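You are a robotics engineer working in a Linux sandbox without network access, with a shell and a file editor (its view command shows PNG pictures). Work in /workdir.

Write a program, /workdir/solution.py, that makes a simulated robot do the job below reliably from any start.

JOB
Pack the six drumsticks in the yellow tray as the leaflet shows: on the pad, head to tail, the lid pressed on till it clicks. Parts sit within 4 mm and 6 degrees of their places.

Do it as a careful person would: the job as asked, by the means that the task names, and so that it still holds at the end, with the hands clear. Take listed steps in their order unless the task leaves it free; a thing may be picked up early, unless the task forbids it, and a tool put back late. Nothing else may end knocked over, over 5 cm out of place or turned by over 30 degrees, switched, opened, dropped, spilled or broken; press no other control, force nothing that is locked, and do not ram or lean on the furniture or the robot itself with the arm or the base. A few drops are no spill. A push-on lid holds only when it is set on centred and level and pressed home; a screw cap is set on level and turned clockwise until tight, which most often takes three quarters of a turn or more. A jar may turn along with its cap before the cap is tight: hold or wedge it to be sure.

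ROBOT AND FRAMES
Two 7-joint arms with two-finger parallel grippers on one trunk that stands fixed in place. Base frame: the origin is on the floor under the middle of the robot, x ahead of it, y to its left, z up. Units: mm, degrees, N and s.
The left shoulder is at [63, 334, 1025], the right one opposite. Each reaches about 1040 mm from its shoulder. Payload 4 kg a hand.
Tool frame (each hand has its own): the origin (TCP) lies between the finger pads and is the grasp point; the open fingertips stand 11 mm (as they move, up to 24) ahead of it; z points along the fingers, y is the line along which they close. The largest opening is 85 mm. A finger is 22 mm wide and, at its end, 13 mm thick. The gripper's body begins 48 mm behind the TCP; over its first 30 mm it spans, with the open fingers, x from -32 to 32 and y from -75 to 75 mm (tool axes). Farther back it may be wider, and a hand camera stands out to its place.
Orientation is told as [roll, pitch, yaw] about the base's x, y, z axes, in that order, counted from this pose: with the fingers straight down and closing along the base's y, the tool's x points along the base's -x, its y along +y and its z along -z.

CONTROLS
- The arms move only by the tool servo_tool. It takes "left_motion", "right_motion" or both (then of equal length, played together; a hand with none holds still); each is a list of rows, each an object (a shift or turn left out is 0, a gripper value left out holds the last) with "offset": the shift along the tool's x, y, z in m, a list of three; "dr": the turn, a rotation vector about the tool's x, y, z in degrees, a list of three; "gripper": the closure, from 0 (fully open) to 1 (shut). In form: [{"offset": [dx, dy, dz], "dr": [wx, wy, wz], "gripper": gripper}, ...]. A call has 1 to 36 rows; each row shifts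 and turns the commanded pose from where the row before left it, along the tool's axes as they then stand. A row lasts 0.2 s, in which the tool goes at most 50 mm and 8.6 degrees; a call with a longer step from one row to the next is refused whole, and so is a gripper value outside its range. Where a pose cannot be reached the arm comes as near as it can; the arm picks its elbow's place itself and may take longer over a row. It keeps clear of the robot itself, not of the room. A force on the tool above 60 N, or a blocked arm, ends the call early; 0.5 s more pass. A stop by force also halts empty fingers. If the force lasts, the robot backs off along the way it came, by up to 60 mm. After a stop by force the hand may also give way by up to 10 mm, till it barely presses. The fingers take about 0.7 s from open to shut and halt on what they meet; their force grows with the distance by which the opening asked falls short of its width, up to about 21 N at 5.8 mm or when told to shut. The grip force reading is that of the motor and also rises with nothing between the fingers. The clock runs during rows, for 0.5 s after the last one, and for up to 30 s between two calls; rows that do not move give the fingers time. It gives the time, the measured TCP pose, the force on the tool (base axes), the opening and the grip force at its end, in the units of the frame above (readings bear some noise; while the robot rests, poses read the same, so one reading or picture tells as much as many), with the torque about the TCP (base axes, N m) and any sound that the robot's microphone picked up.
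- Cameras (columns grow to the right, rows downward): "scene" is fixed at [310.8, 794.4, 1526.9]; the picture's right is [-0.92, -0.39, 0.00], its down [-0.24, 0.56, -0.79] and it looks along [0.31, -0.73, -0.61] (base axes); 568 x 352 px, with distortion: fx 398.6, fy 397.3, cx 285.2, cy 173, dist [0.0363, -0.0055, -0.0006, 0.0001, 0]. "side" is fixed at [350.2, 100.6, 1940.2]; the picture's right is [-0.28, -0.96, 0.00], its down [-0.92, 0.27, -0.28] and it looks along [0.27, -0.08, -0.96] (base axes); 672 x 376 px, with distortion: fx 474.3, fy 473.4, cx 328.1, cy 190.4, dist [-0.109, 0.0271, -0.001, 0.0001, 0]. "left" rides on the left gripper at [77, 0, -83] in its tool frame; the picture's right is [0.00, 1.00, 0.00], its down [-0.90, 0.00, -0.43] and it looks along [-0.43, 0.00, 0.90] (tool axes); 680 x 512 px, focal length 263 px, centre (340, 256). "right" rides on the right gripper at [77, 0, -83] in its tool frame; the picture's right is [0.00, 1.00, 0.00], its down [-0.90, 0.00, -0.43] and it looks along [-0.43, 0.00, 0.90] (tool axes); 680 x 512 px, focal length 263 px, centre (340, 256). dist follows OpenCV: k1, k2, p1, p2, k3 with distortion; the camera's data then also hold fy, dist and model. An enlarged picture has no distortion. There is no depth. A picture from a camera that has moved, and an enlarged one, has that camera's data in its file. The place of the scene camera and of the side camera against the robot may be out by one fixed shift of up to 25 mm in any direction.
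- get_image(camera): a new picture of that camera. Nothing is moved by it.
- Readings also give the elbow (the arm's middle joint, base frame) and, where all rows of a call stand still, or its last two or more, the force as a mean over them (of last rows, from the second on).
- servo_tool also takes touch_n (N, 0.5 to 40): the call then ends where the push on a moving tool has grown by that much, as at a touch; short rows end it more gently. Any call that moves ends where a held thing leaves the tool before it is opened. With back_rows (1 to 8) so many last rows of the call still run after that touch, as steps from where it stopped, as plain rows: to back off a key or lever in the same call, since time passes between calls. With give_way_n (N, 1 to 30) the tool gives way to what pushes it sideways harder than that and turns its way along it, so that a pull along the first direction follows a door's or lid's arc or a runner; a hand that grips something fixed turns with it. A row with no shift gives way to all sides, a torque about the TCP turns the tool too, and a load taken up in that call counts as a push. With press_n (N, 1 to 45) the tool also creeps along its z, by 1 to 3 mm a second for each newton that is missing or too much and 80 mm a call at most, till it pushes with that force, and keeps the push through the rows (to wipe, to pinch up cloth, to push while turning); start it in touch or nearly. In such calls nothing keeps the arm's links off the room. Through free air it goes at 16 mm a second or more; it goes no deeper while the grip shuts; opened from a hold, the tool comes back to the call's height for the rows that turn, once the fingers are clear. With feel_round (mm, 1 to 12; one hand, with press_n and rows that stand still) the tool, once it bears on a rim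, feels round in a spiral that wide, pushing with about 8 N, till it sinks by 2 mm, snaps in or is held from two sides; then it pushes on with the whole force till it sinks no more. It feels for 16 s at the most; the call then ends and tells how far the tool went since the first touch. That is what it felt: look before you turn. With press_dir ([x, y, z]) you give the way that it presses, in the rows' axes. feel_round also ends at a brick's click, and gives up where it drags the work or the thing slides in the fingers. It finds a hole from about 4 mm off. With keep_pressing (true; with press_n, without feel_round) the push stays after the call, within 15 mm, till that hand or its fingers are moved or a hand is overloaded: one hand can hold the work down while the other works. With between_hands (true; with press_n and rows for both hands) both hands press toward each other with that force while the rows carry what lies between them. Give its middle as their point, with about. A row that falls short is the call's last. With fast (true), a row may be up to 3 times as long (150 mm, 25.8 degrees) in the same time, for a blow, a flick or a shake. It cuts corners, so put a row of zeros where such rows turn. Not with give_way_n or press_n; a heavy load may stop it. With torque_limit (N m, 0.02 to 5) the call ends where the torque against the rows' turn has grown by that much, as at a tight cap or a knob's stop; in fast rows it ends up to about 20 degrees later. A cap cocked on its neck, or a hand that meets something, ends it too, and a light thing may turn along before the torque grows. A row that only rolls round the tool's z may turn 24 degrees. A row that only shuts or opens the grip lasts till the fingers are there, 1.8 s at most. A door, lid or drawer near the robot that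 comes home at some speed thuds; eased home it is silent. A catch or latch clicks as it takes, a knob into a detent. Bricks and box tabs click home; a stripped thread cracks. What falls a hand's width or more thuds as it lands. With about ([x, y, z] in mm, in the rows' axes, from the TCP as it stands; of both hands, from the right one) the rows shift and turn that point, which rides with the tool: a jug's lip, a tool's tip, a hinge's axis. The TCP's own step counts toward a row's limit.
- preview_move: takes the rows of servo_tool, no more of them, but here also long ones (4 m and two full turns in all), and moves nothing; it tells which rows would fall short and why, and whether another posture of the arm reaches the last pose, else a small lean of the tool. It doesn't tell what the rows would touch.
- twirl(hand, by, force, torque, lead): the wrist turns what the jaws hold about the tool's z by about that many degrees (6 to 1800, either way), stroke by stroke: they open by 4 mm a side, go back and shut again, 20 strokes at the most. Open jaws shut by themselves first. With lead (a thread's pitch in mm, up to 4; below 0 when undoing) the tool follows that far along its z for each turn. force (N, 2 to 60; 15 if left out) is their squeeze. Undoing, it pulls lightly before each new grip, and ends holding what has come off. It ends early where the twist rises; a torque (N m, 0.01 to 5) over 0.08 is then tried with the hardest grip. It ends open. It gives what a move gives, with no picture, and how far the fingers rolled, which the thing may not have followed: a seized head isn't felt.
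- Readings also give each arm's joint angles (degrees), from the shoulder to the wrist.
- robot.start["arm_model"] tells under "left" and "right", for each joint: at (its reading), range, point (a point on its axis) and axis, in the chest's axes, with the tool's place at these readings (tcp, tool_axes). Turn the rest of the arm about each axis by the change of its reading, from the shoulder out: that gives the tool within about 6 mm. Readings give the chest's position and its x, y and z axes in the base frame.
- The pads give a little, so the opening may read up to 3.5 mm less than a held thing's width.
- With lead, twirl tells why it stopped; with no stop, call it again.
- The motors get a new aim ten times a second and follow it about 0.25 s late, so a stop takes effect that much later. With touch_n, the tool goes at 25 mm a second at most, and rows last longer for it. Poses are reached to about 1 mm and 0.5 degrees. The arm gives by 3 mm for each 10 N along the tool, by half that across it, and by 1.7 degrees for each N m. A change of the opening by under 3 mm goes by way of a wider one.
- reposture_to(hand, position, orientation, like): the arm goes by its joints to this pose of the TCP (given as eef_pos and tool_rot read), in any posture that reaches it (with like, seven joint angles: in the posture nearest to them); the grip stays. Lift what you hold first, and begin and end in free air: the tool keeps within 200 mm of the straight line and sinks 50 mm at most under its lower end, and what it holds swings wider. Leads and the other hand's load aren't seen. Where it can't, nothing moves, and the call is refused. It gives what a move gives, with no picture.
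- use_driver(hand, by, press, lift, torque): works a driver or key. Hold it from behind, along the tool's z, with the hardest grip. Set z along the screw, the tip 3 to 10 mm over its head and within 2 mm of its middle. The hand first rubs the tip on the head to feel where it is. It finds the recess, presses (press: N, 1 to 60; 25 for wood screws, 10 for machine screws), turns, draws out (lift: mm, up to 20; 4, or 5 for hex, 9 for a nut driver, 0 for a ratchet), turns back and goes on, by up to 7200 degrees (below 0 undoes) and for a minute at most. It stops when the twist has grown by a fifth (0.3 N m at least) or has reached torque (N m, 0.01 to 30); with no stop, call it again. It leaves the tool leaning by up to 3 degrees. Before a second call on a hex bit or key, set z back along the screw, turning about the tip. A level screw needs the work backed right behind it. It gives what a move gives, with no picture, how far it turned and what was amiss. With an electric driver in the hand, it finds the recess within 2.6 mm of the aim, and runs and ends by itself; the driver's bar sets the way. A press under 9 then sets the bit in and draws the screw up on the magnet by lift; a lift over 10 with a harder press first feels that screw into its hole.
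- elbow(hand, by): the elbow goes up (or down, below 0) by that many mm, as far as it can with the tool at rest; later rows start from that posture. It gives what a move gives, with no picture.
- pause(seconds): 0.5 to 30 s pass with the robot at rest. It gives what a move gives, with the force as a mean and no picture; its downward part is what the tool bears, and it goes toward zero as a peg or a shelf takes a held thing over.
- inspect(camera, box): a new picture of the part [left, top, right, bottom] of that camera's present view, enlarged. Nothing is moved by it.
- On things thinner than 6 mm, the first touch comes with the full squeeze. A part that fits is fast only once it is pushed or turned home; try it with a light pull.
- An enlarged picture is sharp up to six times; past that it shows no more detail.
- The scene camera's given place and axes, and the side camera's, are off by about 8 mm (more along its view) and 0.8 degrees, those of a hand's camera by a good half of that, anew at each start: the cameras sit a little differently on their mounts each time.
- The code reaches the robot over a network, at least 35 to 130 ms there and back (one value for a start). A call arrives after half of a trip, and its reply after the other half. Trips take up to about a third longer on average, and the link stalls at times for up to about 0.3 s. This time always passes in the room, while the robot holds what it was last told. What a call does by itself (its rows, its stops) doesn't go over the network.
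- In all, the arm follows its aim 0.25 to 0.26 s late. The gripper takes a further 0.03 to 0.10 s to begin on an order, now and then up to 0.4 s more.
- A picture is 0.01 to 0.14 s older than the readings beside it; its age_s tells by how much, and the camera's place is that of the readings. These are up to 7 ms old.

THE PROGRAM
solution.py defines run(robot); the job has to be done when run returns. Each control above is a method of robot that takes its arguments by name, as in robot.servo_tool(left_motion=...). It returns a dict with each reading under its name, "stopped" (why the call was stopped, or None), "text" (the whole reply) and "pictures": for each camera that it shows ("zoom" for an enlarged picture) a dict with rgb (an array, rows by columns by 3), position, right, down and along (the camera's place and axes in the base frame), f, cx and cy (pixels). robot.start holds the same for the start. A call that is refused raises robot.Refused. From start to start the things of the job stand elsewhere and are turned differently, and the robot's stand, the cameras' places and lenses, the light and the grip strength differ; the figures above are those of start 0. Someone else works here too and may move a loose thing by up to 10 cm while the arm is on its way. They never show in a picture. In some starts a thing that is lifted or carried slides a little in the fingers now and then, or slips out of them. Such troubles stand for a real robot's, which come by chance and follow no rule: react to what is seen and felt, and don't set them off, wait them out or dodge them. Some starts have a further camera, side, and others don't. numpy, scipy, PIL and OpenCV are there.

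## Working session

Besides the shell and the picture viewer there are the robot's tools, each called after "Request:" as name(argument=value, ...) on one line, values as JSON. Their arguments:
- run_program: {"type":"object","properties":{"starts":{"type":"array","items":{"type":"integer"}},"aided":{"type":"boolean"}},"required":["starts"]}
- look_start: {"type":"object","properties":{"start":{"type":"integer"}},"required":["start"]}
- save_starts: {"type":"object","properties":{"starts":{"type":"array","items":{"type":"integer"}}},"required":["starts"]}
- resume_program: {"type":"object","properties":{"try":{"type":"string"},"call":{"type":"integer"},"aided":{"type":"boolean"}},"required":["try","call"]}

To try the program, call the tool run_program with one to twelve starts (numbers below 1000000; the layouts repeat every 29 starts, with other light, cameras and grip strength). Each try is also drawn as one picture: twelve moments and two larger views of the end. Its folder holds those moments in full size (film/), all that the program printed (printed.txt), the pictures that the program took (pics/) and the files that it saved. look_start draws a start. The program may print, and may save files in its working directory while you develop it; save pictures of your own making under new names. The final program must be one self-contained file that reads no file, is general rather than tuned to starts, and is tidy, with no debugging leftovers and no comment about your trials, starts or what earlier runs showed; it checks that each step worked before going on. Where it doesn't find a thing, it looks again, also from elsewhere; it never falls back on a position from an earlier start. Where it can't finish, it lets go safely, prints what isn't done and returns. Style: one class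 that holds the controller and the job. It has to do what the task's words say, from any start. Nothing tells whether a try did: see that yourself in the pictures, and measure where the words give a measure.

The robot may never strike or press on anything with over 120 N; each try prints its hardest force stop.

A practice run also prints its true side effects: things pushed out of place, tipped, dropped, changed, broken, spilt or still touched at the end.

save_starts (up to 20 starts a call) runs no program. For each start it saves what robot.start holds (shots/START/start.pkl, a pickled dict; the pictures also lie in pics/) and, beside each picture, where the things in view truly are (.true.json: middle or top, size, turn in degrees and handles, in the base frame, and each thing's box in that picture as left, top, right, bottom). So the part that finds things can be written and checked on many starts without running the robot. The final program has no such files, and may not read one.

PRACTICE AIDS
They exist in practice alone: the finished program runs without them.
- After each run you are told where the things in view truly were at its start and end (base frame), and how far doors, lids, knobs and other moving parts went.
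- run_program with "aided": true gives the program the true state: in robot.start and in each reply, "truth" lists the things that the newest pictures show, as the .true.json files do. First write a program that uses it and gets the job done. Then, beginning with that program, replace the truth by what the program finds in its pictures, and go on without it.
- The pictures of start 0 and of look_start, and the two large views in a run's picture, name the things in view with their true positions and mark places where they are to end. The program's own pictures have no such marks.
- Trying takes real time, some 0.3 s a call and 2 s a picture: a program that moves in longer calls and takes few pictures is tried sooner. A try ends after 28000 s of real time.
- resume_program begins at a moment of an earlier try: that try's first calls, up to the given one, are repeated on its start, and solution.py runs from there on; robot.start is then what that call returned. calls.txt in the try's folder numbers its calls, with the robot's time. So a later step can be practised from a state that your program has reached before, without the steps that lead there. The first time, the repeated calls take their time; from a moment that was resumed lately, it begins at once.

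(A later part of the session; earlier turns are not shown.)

```bash
cd /workdir && cut -c1-230 runs/012_start0/log.txt
```

```text
   29 leaflet foot x 771.4 slope 0.563 dy -0.002
   76 calib right True [-2.94, -3.33, 12.68, -0.14, -0.05, 0.01] [615.5  26.4 838.5] 141.8
  104 calib left True [-0.41, -2.93, 1.47, 0.13, 0.53, 0.13] [617.2  26.7 839.8] 141.7
  104 leaflet foot x 781.5 slope 0.586 dy 0.002
  104 stock {'pad': 1, 'drumstick': 6, 'lid': 1}
  104 == step 0 pad left at [554. 358. 858.] flip 0 lean [ 0. -0.] cost 0
  138     #18 refind pad sup 0.99 view 1.00 moved [ 0.4 -0.4  0.2 -0.  -0.  -0. ] true-err [ 0.7 -0.2  0.4 -0.  -0.   0.1]
  145     #19 refind pad sup 0.99 view 1.00 moved [-0.3 -0.3 -0.3 -0.  -0.2  0. ] true-err [ 0.4 -0.6  0.1 -0.  -0.2  0.1]
  149   pick True w 56.0 20.6
  152     #20 check_load pad sup 0.97 view 0.88 moved [ 0.2  0.1  0.1  0.1 -0.2  0.1] true-err [ 0.1 -0.3  1.1 -0.   0.2  0.3]
  152     #20 track_tray tray sup 0.97 view 0.67 moved [-0.2 -0.   0.  -0.  -0.   0. ] true-err [ 0.1 -0.7 -0.2 -0.  -0.  -0.3]
  156     #21 check_load pad sup 0.99 view 0.88 moved [ 0.  -0.   0.  -0.1 -0.   0. ] true-err [ 0.2 -0.5  0.5 -0.  -0.3 -0.3]
  156     #21 track_tray tray sup 0.89 view 0.51 moved [-0.4 -0.1 -0.  -0.   0.   0. ] true-err [-0.3 -0.8 -0.3 -0.   0.  -0.3]
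  159     #22 check_load pad sup 0.99 view 0.88 moved [-0.   0.  -0.1 -0.   0.1  0. ] true-err [-0.2 -1.1  1.  -0.   0.2 -0.3]
  159     #22 track_tray tray sup 0.98 view 0.32 moved [-0.  -0.2  0.1 -0.   0.  -0. ] true-err [-0.3 -1.  -0.2 -0.   0.  -0.3]
  159   let go [ 0.1 -0.1 10.2] J [33.0, 52.9, 11.2, 56.3, -9.8, 71.1, 15.2]
  166     #23 track_tray tray sup 0.98 view 1.00 moved [-0.3 -0.1 -0.1  0.   0.  -0.1] true-err [ 0.2 -0.5 -0.4  0.   0.  -0.3]
  166   review [0] (0.99 [ 0.1  0.8  0.5 -0.   0.1])
  166   truly [ 0.2  1.4  0.  -0. ]
  171 == step 1 drumstick right at [ 710. -208.  845.] flip 0 lean [ 0. 15.] cost 19
  176     #24 refind drumstick sup 0.89 view 1.00 moved [ 0.2  1.  -0.5 -0.   0.2  0.6] true-err [-0.2 -0.   0.9 -0.   0.2 -0.1]
  183     #25 refind drumstick sup 0.84 view 1.00 moved [-0.4 -0.2 -0.1  0.  -0.   0. ] true-err [-0.6 -0.2  0.7  0.  -0.  -0. ]
  187   pick True w 46.0 20.5
  190     #26 check_load drumstick sup 0.78 view 0.89 moved [ 0.1  0.   0.3 -0.   1.  -0.3] true-err [-0.5  0.9  2.2  0.1  1.   0. ]
  190     #26 track_tray tray sup 0.98 view 0.58 moved [ 0.1  0.5  0.1  0.  -0.   0.1] true-err [ 0.4  0.  -0.2  0.  -0.  -0.2]
  197     #27 check_load drumstick sup 0.80 view 0.89 moved [-0.6  0.4  0.2 -0.   0.1 -0.2] true-err [-1.3  0.7  2.8 -0.1  0.1 -0.2]
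  197     #27 track_tray tray sup 0.88 view 0.52 moved [-0.2  0.2 -0.  -0.  -0.   0.1] true-err [ 0.2  0.2 -0.3 -0.  -0.  -0.1]
  200     #28 check_load drumstick sup 0.84 view 0.89 moved [-0.1 -0.  -0.   0.   0.1  0. ] true-err [-0.9  0.6  2.5 -0.1  0.3 -0.2]
  200     #28 track_tray tray sup 0.85 view 0.55 moved [ 0.   0.2 -0.  -0.  -0.   0. ] true-err [ 0.2  0.4 -0.3 -0.  -0.  -0.1]
  200   let go [-92.   -1.7  20.7] J [11.7, 61.4, -39.2, 43.4, 29.7, 69.5, 15.8]
  206     #29 track_tray tray sup 0.97 view 0.94 moved [-0.6 -1.2 -0.2  0.   0.  -0.1] true-err [-0.4 -0.8 -0.4  0.   0.  -0.2]
  208     #30 track_tray tray sup 0.98 view 1.00 moved [ 0.2  0.2  0.  -0.  -0.   0.1] true-err [-0.2 -0.6 -0.2 -0.  -0.  -0.2]
  208   review [0] (0.89 [ 0.5  3.2  0.9 -0.1  0.2]) (0.89 [ 0.6  3.3  1.1 -0.1  0.1])
  208   truly [-0.6  0.8  0.  -0. ] [1.5 3.3 0.  0. ]
  208 == step 1 drumstick right at [694. -31. 848.] flip 0 lean [ 0. 15.] cost 15
  211     #31 refind drumstick sup 0.82 view 1.00 moved [ 0.4 -0.   0.3 -0.  -0.  -0.3] true-err [-0.8  0.1  1.2 -0.  -0.  -0.3]
  218     #32 refind drumstick sup 0.74 view 1.00 moved [-0.2  0.1  0.4 -0.   0.   0.1] true-err [-1.   0.2  1.6 -0.   0.  -0.2]
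  221   pick True w 39.7 21.1
  222     #33 check_load drumstick sup 0.81 view 0.85 moved [-0.3  0.   0.5 -0.   0.4 -0.3] true-err [-0.2  0.8  1.8 -0.   0.4 -0.7]
  222     #33 track_tray tray sup 0.97 view 0.61 moved [-0.8 -0.5 -0.   0.  -0.  -0.4] true-err [ 0.6  0.2 -0.3  0.  -0.   0.5]
  229     #34 check_load drumstick sup 0.85 view 0.85 moved [-0.1  0.1  0.1 -0.   0.3 -0. ] true-err [-1.8  1.   2.   0.3  0.5  0. ]
  229     #34 track_tray tray sup 0.87 view 0.54 moved [-0.4 -0.3 -0.1 -0.   0.  -0.2] true-err [ 0.2 -0.1 -0.3 -0.   0.   0.3]
  231     #35 check_load drumstick sup 0.78 view 0.85 moved [-0.2  0.1  0.1 -0.   0.1  0. ] true-err [-1.2  0.8  2.7 -0.   0.2 -0.5]
  231     #35 track_tray tray sup 0.84 view 0.52 moved [-0.2  0.4  0.  -0.  -0.  -0.1] true-err [ 0.   0.3 -0.2 -0.  -0.   0.2]
  231   let go [-91.2  -2.3  11.9] J [12.1, 61.3, -38.9, 43.3, 30.0, 69.4, 15.3]
  236     #36 track_tray tray sup 0.97 view 0.97 moved [ 0.1 -1.  -0.2  0.   0.   0. ] true-err [ 0.2 -0.8 -0.4  0.   0.   0.3]
  236   review [0, 1] (0.91 [ 0.6  0.   0.4 -0.1  0.5])
  236   truly [0.8 0.6 0.  0. ] [ 0.8 -1.1  0.   1. ]
  236 == step 2 drumstick right at [ 578. -381.  846.] flip 0 lean [0. 5.] cost 9
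  240     #37 refind drumstick sup 0.89 view 1.00 moved [-0.7  0.8 -0.7 -0.  -0.1 -0.1] true-err [-0.4 -0.1  0.9 -0.  -0.1 -0.1]
  245     #38 refind drumstick sup 0.86 view 1.00 moved [ 0.3 -0.2 -0.1  0.  -0.2  0.2] true-err [-0.2 -0.3  0.8  0.  -0.2  0. ]
  250   pick True w 45.0 20.2
  255     #39 check_load drumstick sup 0.83 view 0.86 moved [-0.9  0.5  0.3 -0.1  0.5 -0.5] true-err [-0.8  0.7  1.7 -0.   0.5  0.2]
  255     #39 track_tray tray sup 0.96 view 0.70 moved [ 0.2  0.4  0.  -0.  -0.  -0.1] true-err [ 0.4 -0.4 -0.2 -0.  -0.   0.1]
  261     #40 check_load drumstick sup 0.85 view 0.85 moved [-0.1  0.2  0.3 -0.   0.  -0.2] true-err [-0.8  0.8  1.5  0.   0.1  0.1]
  261     #40 track_tray tray sup 0.92 view 0.70 moved [-0.1  0.3  0.1 -0.  -0.  -0. ] true-err [ 0.3 -0.1 -0.2 -0.  -0.   0.1]
  264     #41 check_load drumstick sup 0.84 view 0.86 moved [-0.1 -0.  -0.1 -0.   0.3 -0. ] true-err [-1.3  1.   1.8  0.   0.3  0.1]
  264     #41 track_tray tray sup 0.91 view 0.73 moved [ 0.1  0.1  0.1 -0.  -0.  -0. ] true-err [ 0.4  0.  -0.1 -0.  -0.   0.1]
  268   STOP stopped in row 1 (right hand): the force on the tool changed by as much as  [-0.7  1.   1.7] [0.0, 0.4, 0.1]
  268     #42 check_load drumstick sup 0.81 view 0.86 moved [-0.2 -0.  -0.   0.   0.   0.1] true-err [-1.6  0.8  1.8 -0.1  0.2  0.2]
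  268     #42 track_tray tray sup 0.90 view 0.67 moved [ 0.   0.1  0.1 -0.  -0.   0. ] true-err [ 0.4  0.2 -0.2 -0.  -0.   0.1]
  268   let go [-17.  -3.   9.] J [22.5, 64.1, -35.5, 35.7, 30.9, 81.6, 9.3]
  273     #43 track_tray tray sup 0.98 view 0.98 moved [ 0.  -1.  -0.   0.  -0.   0.1] true-err [ 0.4 -0.8 -0.3  0.  -0.   0.2]
  273   review [0, 1, 2] (0.91 [ 0.5  0.2  0.4 -0.   0.5]) (0.89 [ 0.6 -1.4  0.2  0.1  0. ])
  273   truly [0.8 0.6 0.  0. ] [ 0.8 -1.1  0.   1. ] [ 0.2 -1.8  0.   0. ]
  273 == step 3 drumstick right at [ 574. -294.  845.] flip 0 lean [ 0. -0.] cost 10
  280     #44 refind drumstick sup 0.91 view 1.00 moved [ 0.5  0.1 -0.1  0.   0.2  0.3] true-err [ 0.7  1.   0.8  0.   0.2 -0.1]
  286     #45 refind drumstick sup 0.87 view 1.00 moved [ 0.2 -0.2 -0.5  0.   0.2  0. ] true-err [ 0.9  0.8  0.3  0.   0.2 -0.1]
  291   pick True w 45.1 20.7
  295     #46 check_load drumstick sup 0.86 view 0.86 moved [-0.7  0.1  0.3 -0.   0.5 -0.2] true-err [-0.7  0.5  1.7  0.   0.7  0.1]
  295     #46 track_tray tray sup 0.94 view 0.68 moved [-0.3  0.4  0.1 -0.   0.   0. ] true-err [ 0.1 -0.4 -0.2 -0.   0.   0.3]
  301     #47 check_load drumstick sup 0.84 view 0.86 moved [-0.2  0.2  0.1 -0.   0.1 -0. ] true-err [-1.5  0.3  2.4 -0.1 -0.3  0.2]
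  301     #47 track_tray tray sup 0.86 view 0.55 moved [-0.   0.   0.1  0.   0.   0.1] true-err [ 0.1 -0.4 -0.2  0.   0.   0.4]
  305     #48 check_load drumstick sup 0.85 view 0.86 moved [-0.1 -0.   0.2  0.  -0.5 -0.1] true-err [-1.9  0.6  2.4  0.1 -0.1 -0.4]
  305     #48 track_tray tray sup 0.89 view 0.56 moved [-0.2  0.1  0.  -0.   0.   0.1] true-err [-0.1 -0.3 -0.2 -0.   0.   0.4]
  308   STOP stopped in row 1 (right hand): the force on the tool changed by as much as  [-0.3  0.8  1.9] [-0.1, 0.4, 0.5]
  308     #49 check_load drumstick sup 0.81 view 0.86 moved [-0.   0.  -0.1 -0.   0.2  0.1] true-err [-1.6  0.6  2.   0.1  0.3  0.3]
  308     #49 track_tray tray sup 0.82 view 0.49 moved [ 0.   0.1  0.   0.  -0.   0. ] true-err [-0.1 -0.3 -0.2  0.  -0.   0.5]
  308   let go [56.3 -2.1  9.2] J [29.1, 64.5, -35.6, 34.7, 31.7, 86.7, 3.1]
  313     #50 track_tray tray sup 0.97 view 0.92 moved [ 0.2 -0.5  0.   0.   0.  -0.3] true-err [ 0.1 -0.8 -0.2  0.   0.   0.2]
  313   review [0, 1, 2, 3] (0.84 [ 0.9  0.9  0.5 -0.2  0.1]) (0.88 [ 1.2 -1.   0.4 -0.2  0.1]) (0.85 [ 1.9 -1.5  0.7 -0.1 -0.1])
  313   truly [0.8 0.6 0.  0. ] [ 0.8 -1.1  0.   1. ] [ 0.2 -1.8  0.   0. ] [ 1.7 -1.9  0.   0. ]
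  313 == step 4 drumstick right at [ 710. -383.  845.] flip 180 lean [ 0. -0.] cost 4
  319     #51 refind drumstick sup 0.89 view 1.00 moved [-0.5 -0.7 -1.   0.  -0.2  0.7] true-err [ 0.3  0.6 -0.   0.  -0.2  0.1]
  326     #52 refind drumstick sup 0.87 view 1.00 moved [ 0.2  0.4 -0.1  0.   0.  -0.1] true-err [ 0.6  1.  -0.1  0.   0.  -0. ]
  330   pick True w 45.1 20.0
  333     #53 check_load drumstick sup 0.76 view 0.84 moved [ 0.6  0.2  0.5 -0.   0.4  0.3] true-err [ 1.1  0.2  0.9 -0.2 -0.   0.4]
  333     #53 track_tray tray sup 0.98 view 0.77 moved [ 0.4  0.2  0.1  0.  -0.   0. ] true-err [ 0.5 -0.6 -0.1  0.  -0.   0.3]
  339     #54 check_load drumstick sup 0.90 view 0.84 moved [-0.1  0.   0.1 -0.  -0.4 -0.1] true-err [ 1.3  0.3  1.1 -0.2 -0.4  0.2]
  339     #54 track_tray tray sup 0.98 view 0.56 moved [ 0.3 -0.2  0.1  0.  -0.   0.1] true-err [ 0.8 -0.7 -0.2  0.  -0.   0.3]
  340     #55 check_load drumstick sup 0.90 view 0.84 moved [-0.1 -0.   0.1  0.  -0.3 -0.1] true-err [ 0.9 -0.6  0.5  0.1 -0.2  0.1]
  340     #55 track_tray tray sup 0.97 view 0.56 moved [-0.2 -0.1  0.1  0.  -0.   0. ] true-err [ 0.5 -0.8 -0.1  0.  -0.   0.4]
  345     #56 check_load drumstick sup 0.86 view 0.85 moved [-0.2  0.  -0.1  0.  -0.   0. ] true-err [ 0.2 -0.4  1.2 -0.2 -0.2  0.2]
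  345     #56 track_tray tray sup 0.98 view 0.33 moved [ 0.1  0.3  0.   0.  -0.   0.1] true-err [ 0.6 -0.6 -0.2  0.  -0.   0.4]
  345   let go [-54.9   2.1  13.5] J [15.6, 58.9, -34.4, 46.8, 29.5, 80.6, 11.1]
  350     #57 track_tray tray sup 0.98 view 0.95 moved [-0.6 -0.3 -0.  -0.   0.  -0.2] true-err [ 0.  -0.9 -0.3 -0.   0.   0.3]
  352     #58 track_tray tray sup 0.98 view 0.94 moved [ 0.4 -0.   0.1  0.  -0.  -0. ] true-err [ 0.4 -0.9 -0.2  0.  -0.   0.3]
  352   review [0, 2, 3, 4] (0.85 [ 0.4  2.8  0.7 -0.5  4.4]) (0.85 [ 0.9 -2.7  0.3 -0.  -1.9]) (0.84 [ 1.7 -1.6  0.4 -0.1 -0.5]) (0.92 [-1.2 -0.   0.   0.1  0.5]) (0.85 [ 0.5  2.9  0.9 -0.5  4.6]) (0.85 [ 1.1 -2.6  0.5 -0.1 -2. ]
  352   truly [0.8 0.6 0.  0. ] [-0.3  1.9  0.   6. ] [ 0.7 -3.9  0.  -2. ] [ 1.7 -1.9  0.   0. ] [-0.2  0.4  0.   1. ]
  352 == step 1 drumstick right at [695. -31. 848.] flip 0 lean [ 0. 15.] cost 15
  356     #59 refind drumstick sup 0.83 view 1.00 moved [0.3 0.  0.5 0.  0.  0.6] true-err [-0.2  0.7  1.2  0.   0.  -0.5]
  362     #60 refind drumstick sup 0.77 view 1.00 moved [-0.4 -0.   0.5 -0.   0.1  0.1] true-err [-0.6  0.7  1.6 -0.   0.1 -0.3]
  365   pick True w 39.1 20.5
  366     #61 check_load drumstick sup 0.78 view 0.85 moved [ 0.   0.2  0.1 -0.   0.6 -0.2] true-err [-1.2  0.5  1.5 -0.4  0.6  0. ]
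  366     #61 track_tray tray sup 0.98 view 0.60 moved [ 0.1  0.4  0.   0.  -0.   0. ] true-err [ 0.5 -0.5 -0.2  0.  -0.   0.3]
  373     #62 check_load drumstick sup 0.88 view 0.85 moved [-0.6  0.1  0.3 -0.   0.2 -0.1] true-err [-1.2  0.3  3.   0.2  0.1  0.3]
  373     #62 track_tray tray sup 0.89 view 0.55 moved [-0.   0.4  0.  -0.  -0.  -0. ] true-err [ 0.4 -0.1 -0.2 -0.  -0.   0.3]
  377     #63 check_load drumstick sup 0.79 view 0.85 moved [-0.1  0.   0.3  0.   0.3 -0.1] true-err [-0.7  0.4  3.1  0.2  0.5  0.2]
  377     #63 track_tray tray sup 0.84 view 0.51 moved [-0.2  0.4 -0.  -0.   0.  -0.1] true-err [ 0.2  0.3 -0.3 -0.   0.   0.2]
  377   let go [-91.8  -2.4  11.4] J [12.5, 60.7, -36.8, 43.8, 28.4, 68.7, 15.3]
  382     #64 track_tray tray sup 0.97 view 1.00 moved [-0.2 -0.9 -0.1  0.   0.   0.1] true-err [ 0.  -0.6 -0.3  0.   0.   0.3]
  385     #65 track_tray tray sup 0.98 view 0.90 moved [-0.1 -0.4  0.  -0.   0.  -0.1] true-err [-0.1 -1.  -0.2 -0.   0.   0.2]
  385   review [0, 1, 3, 4] (0.84 [ 1.   0.   0.5 -0.  -0.1]) (0.83 [ 1.2 -2.9  0.4 -0.1 -2.1]) (0.87 [ 1.8 -1.6  0.6 -0.1 -0.4]) (0.90 [-1.6  0.2 -0.1  0.   0.4]) (0.82 [ 0.9 -0.2  1.3  0.   0.1]) (0.85 [ 1.1 -2.9  0.9  0.1 -2. ]
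  385   truly [0.8 0.6 0.  0. ] [ 0.2 -0.3  0.   0. ] [ 0.7 -3.9  0.  -2. ] [ 1.7 -1.9  0.   0. ] [-0.2  0.4  0.  -0. ]
  390 == step 2 drumstick left at [633.  18. 848.] flip 0 lean [ 0. -0.] cost 4
  394     #66 refind drumstick sup 0.72 view 1.00 moved [ 0.6 -0.3  0.3 -0.  -0.2 -0.2] true-err [-0.1  0.8  1.  -0.  -0.2 -0.1]
  400     #67 refind drumstick sup 0.75 view 1.00 moved [-0.6 -0.1  0.2 -0.   0.   0. ] true-err [-0.7  0.7  1.2 -0.   0.  -0. ]
  404   pick True w 41.9 21.1
  405     #68 check_load drumstick sup 0.75 view 0.87 moved [ 0.2 -0.2  0.2  0.   0.5 -0.5] true-err [-1.7  0.3  1.5 -0.1  0.5 -0.5]
  405     #68 track_tray tray sup 0.93 view 0.71 moved [ 0.8  0.2  0.1  0.  -0.  -0.2] true-err [ 0.7 -0.8 -0.1  0.  -0.  -0. ]
  411     #69 check_load drumstick sup 0.79 view 0.86 moved [-0.3  0.1  0.2 -0.   0.3 -0.2] true-err [-0.8  0.8  2.4  0.2  0.5 -0.5]
  411     #69 track_tray tray sup 0.88 view 0.73 moved [ 0.   0.4  0.2  0.  -0.  -0.1] true-err [ 0.7 -0.4 -0.1  0.  -0.  -0.2]
  413   STOP stopped in row 4 (left hand): the force on the tool changed by as much as w [0.4 0.2 2.1] [-0.2, 0.6, 0.4]
  413     #70 check_load drumstick sup 0.70 view 0.86 moved [-0.2 -0.   0.1 -0.  -0.1  0.1] true-err [-1.6 -0.2  2.4 -0.1 -0.   0.2]
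  413     #70 track_tray tray sup 0.87 view 0.71 moved [ 0.1  0.   0.1 -0.  -0.  -0.1] true-err [ 0.8 -0.4 -0.1 -0.  -0.  -0.3]
  413   let go [-18.6  -2.9   9.6] J [30.7, 56.8, 15.7, 44.0, -14.0, 80.6, -71.2]
  418     #71 track_tray tray sup 0.97 view 0.97 moved [-0.4 -0.5 -0.   0.   0.   0.3] true-err [ 0.4 -0.9 -0.3  0.   0.   0. ]
  418   review [0, 1, 2, 3, 4] (0.81 [ 0.6  0.4  0.6 -0.1 -0. ]) (0.86 [ 0.7 -0.3  0.3 -0.1  0.3]) (0.86 [ 2.  -1.6  0.5 -0.1 -0.3]) (0.87 [-1.2 -0.1  0.2  0.   0.2])
  418   truly [0.8 0.6 0.  0. ] [ 0.2 -0.3  0.   0. ] [ 0.3 -0.3  0.   0. ] [ 1.7 -1.9  0.   0. ] [-0.2  0.4  0.  -0. ]
  422 == step 5 drumstick right at [ 708. -296.  845.] flip 180 lean [ 0. -0.] cost 8
  426     #72 refind drumstick sup 0.94 view 0.92 moved [ -1.2 -52.1  -2.3   2.1   0.1   8.7] true-err [ 0.2  0.8 -1.1  2.1 -0.1 -0.7]
  426   pick False w 62.4 0.0
  429     #73 track_tray tray sup 0.97 view 0.96 moved [-0.3  0.2 -0.1  0.   0.   0.1] true-err [ 0.1 -0.6 -0.3  0.   0.   0.2]
  429   review [0, 1, 2, 3, 4] (0.76 [ 0.6  0.3  0.8 -0.1  0.1]) (0.85 [ 0.7 -0.3  0.4 -0.2  0.3]) (0.87 [ 1.8 -1.7  0.2 -0.  -0.2]) (0.84 [-1.1  0.1  0.2  0.   0.1])
  429   truly [0.8 0.6 0.  0. ] [ 0.2 -0.3  0.   0. ] [ 0.3 -0.3  0.   0. ] [ 1.7 -1.9  0.   0. ] [-0.2  0.4  0.  -0. ]
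  429 == step 5 drumstick right at [ 576. -206.  845.] flip 180 lean [ 0. -0.] cost 4
  433     #74 refind drumstick sup 0.93 view 1.00 moved [ 0.5 -0.5 -0.5  0.  -0.1  0.4] true-err [ 0.5  0.5  0.4  0.  -0.1  0.1]
  440     #75 refind drumstick sup 0.89 view 1.00 moved [ 0.4  0.1 -0.   0.  -0.1 -0. ] true-err [ 0.9  0.6  0.4  0.  -0.1  0. ]
  444   pick True w 45.5 20.9
  446     #76 check_load drumstick sup 0.77 view 0.84 moved [ 0.6  0.4  0.  -0.  -0.1 -0.6] true-err [ 1.3 -0.1  0.1 -0.3 -0.1  0.4]
  446     #76 track_tray tray sup 0.98 view 0.85 moved [ 0.1 -0.2 -0.   0.  -0.   0. ] true-err [ 0.2 -0.8 -0.3  0.  -0.   0.2]
  452     #77 check_load drumstick sup 0.92 view 0.84 moved [-0.  -0.1  0.2  0.  -0.1 -0.1] true-err [ 1.1  0.5  0.8 -0.1 -0.3  0.2]
  452     #77 track_tray tray sup 0.98 view 0.64 moved [ 0.1 -0.2  0.1  0.  -0.  -0. ] true-err [ 0.3 -1.1 -0.1  0.  -0.   0.2]
  456     #78 check_load drumstick sup 0.88 view 0.85 moved [-0.2  0.1 -0.1  0.   0.1  0.1] true-err [0.1 0.2 1.4 0.1 0.2 0.2]
  456     #78 track_tray tray sup 0.98 view 0.33 moved [ 0.1  0.   0.1  0.  -0.  -0. ] true-err [ 0.4 -1.  -0.2  0.  -0.   0.1]
  456   let go [19.2  2.4 14.7] J [19.6, 55.6, -35.3, 54.8, 29.2, 77.5, 3.5]
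  461     #79 track_tray tray sup 0.97 view 1.00 moved [-0.   0.1 -0.1  0.  -0.   0. ] true-err [ 0.3 -0.9 -0.4  0.  -0.   0.2]
  463     #80 track_tray tray sup 0.98 view 0.90 moved [ 0.   0.3 -0.1 -0.  -0.   0.1] true-err [ 0.3 -0.6 -0.3 -0.  -0.   0.2]
  463   review [0, 1, 4, 5] (0.71 [ 0.7  0.3  0.5 -0.1  0.1]) (0.82 [ 0.9  4.   0.2 -0.5  6.3]) (0.80 [ 1.9 -3.7  0.5 -0.1 -3.3]) (0.78 [-0.6 -2.   0.1  0.2  1.8]) (0.89 [-2.1  0.6 -0.1  0.1  0.5]) (0.75 [ 0.7 -0.   1.   0.   0.2]
  463   truly [0.8 0.6 0.  0. ] [ 0.2 -0.3  0.   0. ] [-0.   3.2  0.   7. ] [ 1.4 -4.8  0.  -3. ] [ 0.3 -1.8  0.   3. ] [-1.7  0.6  0.  -0. ]
  468 == step 2 drumstick left at [638.  14. 847.] flip 0 lean [ 0. -0.] cost 4
  473     #81 refind drumstick sup 0.69 view 1.00 moved [ 0.3 -0.1  0.4 -0.  -0.1  0.4] true-err [ 0.3  0.1  0.8 -0.  -0.1 -0.6]
  473     #81 refind drumstick sup 0.69 view 1.00 moved [ 0.1 -0.1  0.8 -0.  -0.   0.4] true-err [ 0.1  0.1  1.2 -0.  -0.2 -0.5]
  480     #82 refind drumstick sup 0.67 view 1.00 moved [-0.3  0.4  0.2 -0.  -0.   0. ] true-err [-0.2  0.5  1.4 -0.  -0.  -0.5]
  480     #82 refind drumstick sup 0.67 view 1.00 moved [-0.5  0.4  0.4 -0.1  0.2  0. ] true-err [-0.4  0.5  1.5 -0.1 -0.  -0.5]
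  486   pick True w 42.1 21.1
  486     #83 check_load drumstick sup 0.70 view 0.87 moved [ 0.2  0.1  0.4 -0.   0.5  0. ] true-err [-1.4  0.   2.1  0.1  1.   0.3]
  486     #83 track_tray tray sup 0.93 view 0.71 moved [ 0.5  0.5  0.  -0.  -0.  -0.2] true-err [ 0.8 -0.1 -0.2 -0.  -0.   0. ]
  492     #84 check_load drumstick sup 0.79 view 0.87 moved [-0.3  0.1  0.3 -0.   0.2 -0.2] true-err [-0.7  0.5  1.9  0.1  0.7 -0.3]
  492     #84 track_tray tray sup 0.88 view 0.73 moved [-0.1  0.1  0.  -0.  -0.  -0. ] true-err [ 0.6 -0.  -0.2 -0.  -0.  -0. ]
  496     #85 check_load drumstick sup 0.74 view 0.87 moved [-0.4 -0.   0.1  0.   0.3 -0.2] true-err [-1.6  0.5  2.4  0.2  0.4 -0. ]
  496     #85 track_tray tray sup 0.88 view 0.71 moved [ 0.1  0.1  0.1 -0.  -0.  -0. ] true-err [ 0.7  0.1 -0.1 -0.  -0.  -0. ]
  496   let go [-18.3  -2.8   9.7] J [33.1, 57.4, 23.3, 44.2, -20.6, 81.5, -68.0]
  501     #86 track_tray tray sup 0.96 view 1.00 moved [-0.3 -0.9 -0.  -0.   0.   0.1] true-err [ 0.4 -0.8 -0.3 -0.   0.   0.1]
  504     #87 track_tray tray sup 0.98 view 1.00 moved [-0.2 -0.1 -0.  -0.   0.  -0.1] true-err [ 0.1 -0.9 -0.2 -0.   0.   0. ]
  504   review [0, 1, 2, 4, 5] (0.73 [ 0.7  0.3  0.7 -0.1  0.1]) (0.85 [ 1.2 -0.5  0.5 -0.1  0.1]) (0.82 [ 1.9 -3.8  0.7 -0.2 -3.4]) (0.82 [-0.7 -2.1  0.3  0.2  2. ]) (0.87 [-2.   0.8  0.   0.1  0.5]) (0.75 [ 0.6  0.   1.  -0.1  0
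  504   truly [0.8 0.6 0.  0. ] [ 0.2 -0.3  0.   0. ] [ 1.  -1.1  0.   0. ] [ 1.4 -4.8  0.  -3. ] [ 0.3 -1.8  0.   3. ] [-1.7  0.6  0.  -0. ]
  504 == step 3 drumstick left at [575.  64. 848.] flip 0 lean [ 0. -0.] cost 0
  508     #88 refind drumstick sup 0.74 view 1.00 moved [ 0.6  0.   0.3 -0.  -0.2 -0.1] true-err [ 0.1  0.6  0.8 -0.  -0.2 -0.7]
  515     #89 refind drumstick sup 0.69 view 1.00 moved [-0.3  0.1  0.3 -0.  -0.1  0.1] true-err [-0.3  0.7  1.1 -0.  -0.1 -0.7]
  515     #89 refind drumstick sup 0.69 view 1.00 moved [-0.5  0.1  0.5 -0.  -0.   0.1] true-err [-0.4  0.7  1.3 -0.  -0.2 -0.7]
  521   pick True w 42.5 20.4
  522     #90 check_load drumstick sup 0.73 view 0.87 moved [-0.2  0.1  0.1 -0.   0.4 -0.2] true-err [-0.7 -0.1  1.4 -0.1  0.4 -0. ]
  522     #90 track_tray tray sup 0.92 view 0.69 moved [ 0.5  0.4 -0.1 -0.  -0.   0.1] true-err [ 0.7 -0.5 -0.3 -0.  -0.   0.1]
  528     #91 check_load drumstick sup 0.80 view 0.87 moved [-0.1  0.3  0.3 -0.   0.2 -0.1] true-err [-1.2  0.8  1.6  0.   0.1  0.1]
  528     #91 track_tray tray sup 0.86 view 0.65 moved [-0.3  0.3  0.  -0.   0.   0. ] true-err [ 0.4 -0.2 -0.2 -0.   0.   0.1]
  531     #92 check_load drumstick sup 0.78 view 0.87 moved [-0.3  0.   0.  -0.   0.3 -0. ] true-err [-1.3  0.2  2.   0.   0.4  0.1]
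  531     #92 track_tray tray sup 0.85 view 0.67 moved [ 0.2  0.2  0.1 -0.   0.   0.1] true-err [ 0.6 -0.  -0.2 -0.   0.   0.1]
  535   STOP stopped in row 1 (left hand): the force on the tool changed by as much as w [-0.1  0.6  1.4] [-0.6, -0.1, 1.3]
  535     #93 check_load drumstick sup 0.72 view 0.87 moved [-0.3  0.   0.  -0.  -0.   0.1] true-err [-1.5  0.4  2.3  0.2 -0.1  0.2]
  535     #93 track_tray tray sup 0.81 view 0.62 moved [-0.  -0.1 -0.  -0.   0.  -0. ] true-err [ 0.6 -0.1 -0.3 -0.   0.   0.1]
  535   let go [55.1 -2.4  9.5] J [35.1, 46.3, 23.1, 68.0, -18.6, 69.3, -63.0]
  540     #94 track_tray tray sup 0.97 view 1.00 moved [-0.2 -0.4 -0.2  0.   0.  -0.1] true-err [ 0.3 -0.5 -0.4  0.   0.   0. ]
  540   review [0, 1, 2, 3, 4, 5] (0.76 [ 0.6  0.1  0.7 -0.   0.1]) (0.89 [ 1.1 -0.5  0.5  0.   0.1]) (0.84 [ 1.  -0.5  0.5  0.   0.2]) (0.84 [-0.5 -2.1  0.4  0.2  2.2]) (0.88 [-2.1  0.7  0.2  0.1  0.4])
  540   truly [0.8 0.6 0.  0. ] [ 0.2 -0.3  0.   0. ] [ 1.  -1.1  0.   0. ] [ 1.1 -1.2  0.   1. ] [ 0.3 -1.8  0.   3. ] [-1.7  0.6  0.  -0. ]
  544 == step 6 drumstick right at [ 715. -347.  843.] flip 180 lean [ 0. -0.] cost 8
  548     #95 refind drumstick sup 0.92 view 1.00 moved [-0.2 -0.2  0.2  0.   0.1  0.3] true-err [-0.   0.6 -0.9  0.   0.1 -0.4]
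  554     #96 refind drumstick sup 0.86 view 1.00 moved [ 0.6 -0.4  0.8  0.   0.1 -0.1] true-err [ 0.6  0.2 -0.   0.   0.1 -0.5]
  557   pick True w 45.0 20.3
  561     #97 check_load drumstick sup 0.75 view 0.85 moved [ 0.6  0.5 -0.  -0.   0.6 -0.1] true-err [ 1.4 -0.1  0.2 -0.2  0.6  0.6]
  561     #97 track_tray tray sup 0.98 view 0.61 moved [-0.2 -0.7  0.1  0.   0.   0.1] true-err [ 0.1 -1.2 -0.2  0.   0.   0.1]
  567     #98 check_load drumstick sup 0.90 view 0.84 moved [-0.1 -0.2  0.3  0.  -0.3 -0.3] true-err [ 1.8 -0.1  1.2  0.1 -0.4 -0.2]
  567     #98 track_tray tray sup 0.98 view 0.47 moved [-0.1  0.   0.   0.  -0.   0. ] true-err [ 0.1 -1.2 -0.2  0.  -0.   0.1]
  572     #99 check_load drumstick sup 0.88 view 0.84 moved [-0.2  0.   0.1  0.   0.  -0.1] true-err [ 0.6 -0.2  0.4 -0.1  0.4  0.1]
  572     #99 track_tray tray sup 0.96 view 0.37 moved [-0.   0.  -0.  -0.  -0.   0.1] true-err [ 0.  -1.2 -0.3 -0.  -0.   0.2]
  572   let go [91.8  2.7 18.6] J [25.0, 52.3, -34.5, 61.0, 28.0, 74.3, -4.3]
  577     #100 track_tray tray sup 0.97 view 0.93 moved [-0.1  0.3  0.   0.   0.  -0.1] true-err [-0.1 -0.8 -0.2  0.   0.   0.1]
  577   review [0, 1, 2, 3, 4, 5, 6] (0.69 [ 0.5  0.3  0.9 -0.1  0.2]) (0.82 [ 1.1 -0.4  0.7 -0.2  0. ]) (0.82 [ 1.1 -0.6  0.7  0.   0.4]) (0.77 [-0.5 -2.1  0.4  0.3  1.6]) (0.89 [-2.3  0.6  0.2  0.1  0.5]) (0.83 [-2.3  0.4  0.4  
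  577   truly [0.8 0.6 0.  0. ] [ 0.2 -0.3  0.   0. ] [ 1.  -1.1  0.   0. ] [ 1.1 -1.2  0.   1. ] [ 0.3 -1.8  0.   3. ] [-1.7  0.6  0.  -0. ] [-1.8  0.6  0.   1. ]
  581 == step 7 lid left at [690. 364. 844.] flip 0 lean [ 0. -0.] cost 4
  586     #101 refind lid sup 0.95 view 1.00 moved [ 1.1 -1.8  0.3 -0.1 -0.  -0.3] true-err [-0.1 -0.4  0.  -0.1 -0.  -0. ]
  593     #102 refind lid sup 0.94 view 1.00 moved [ 0.1  0.2 -0.  -0.3  0.   0.1] true-err [ 0.1 -0.2  0.  -0.3  0.   0. ]
  596   pick True w 46.2 20.7
  601     #103 check_load lid sup 0.79 view 0.91 moved [-0.7 -1.2  0.9  0.3  0.7  0.3] true-err [-0.6 -1.1  1.9 -0.1  0.6  0.7]
  601     #103 track_tray tray sup 0.76 view 0.71 moved [ 0.3 -0.2  0.3  0.   0.   0. ] true-err [ 0.2 -1.   0.   0.   0.   0.1]
  607     #104 check_load lid sup 0.88 view 0.91 moved [ 0.8  0.1 -0.7  0.1 -0.6 -0.3] true-err [ 0.3 -1.8  2.4 -0.  -0.8 -0.2]
  607     #104 track_tray tray sup 0.80 view 0.67 moved [ 0.1 -0.   0.2 -0.  -0.   0. ] true-err [ 0.3 -1.  -0.  -0.  -0.   0.1]
  611     #105 check_load lid sup 0.86 view 0.92 moved [-0.1 -0.2 -0.  -0.2 -0.   0.1] true-err [ 0.1 -1.8  0.8  0.  -0.   0.3]
  611     #105 track_tray tray sup 0.80 view 0.66 moved [ 0.2 -0.3  0.2 -0.  -0.   0. ] true-err [ 0.5 -1.3 -0.  -0.  -0.   0.2]
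  614   STOP stopped in row 10 (left hand): the force on the tool changed by as much as  [ 0.3 -0.1  5.7] [0.2, -0.1, 0.0]
  616 HEARD snap
  619   let go [-1.  -0.  21.1] J [34.5, 51.1, 16.1, 50.6, -12.7, 79.3, 17.0]
Six drumsticks are packed on the pad and the lid has clicked.
```

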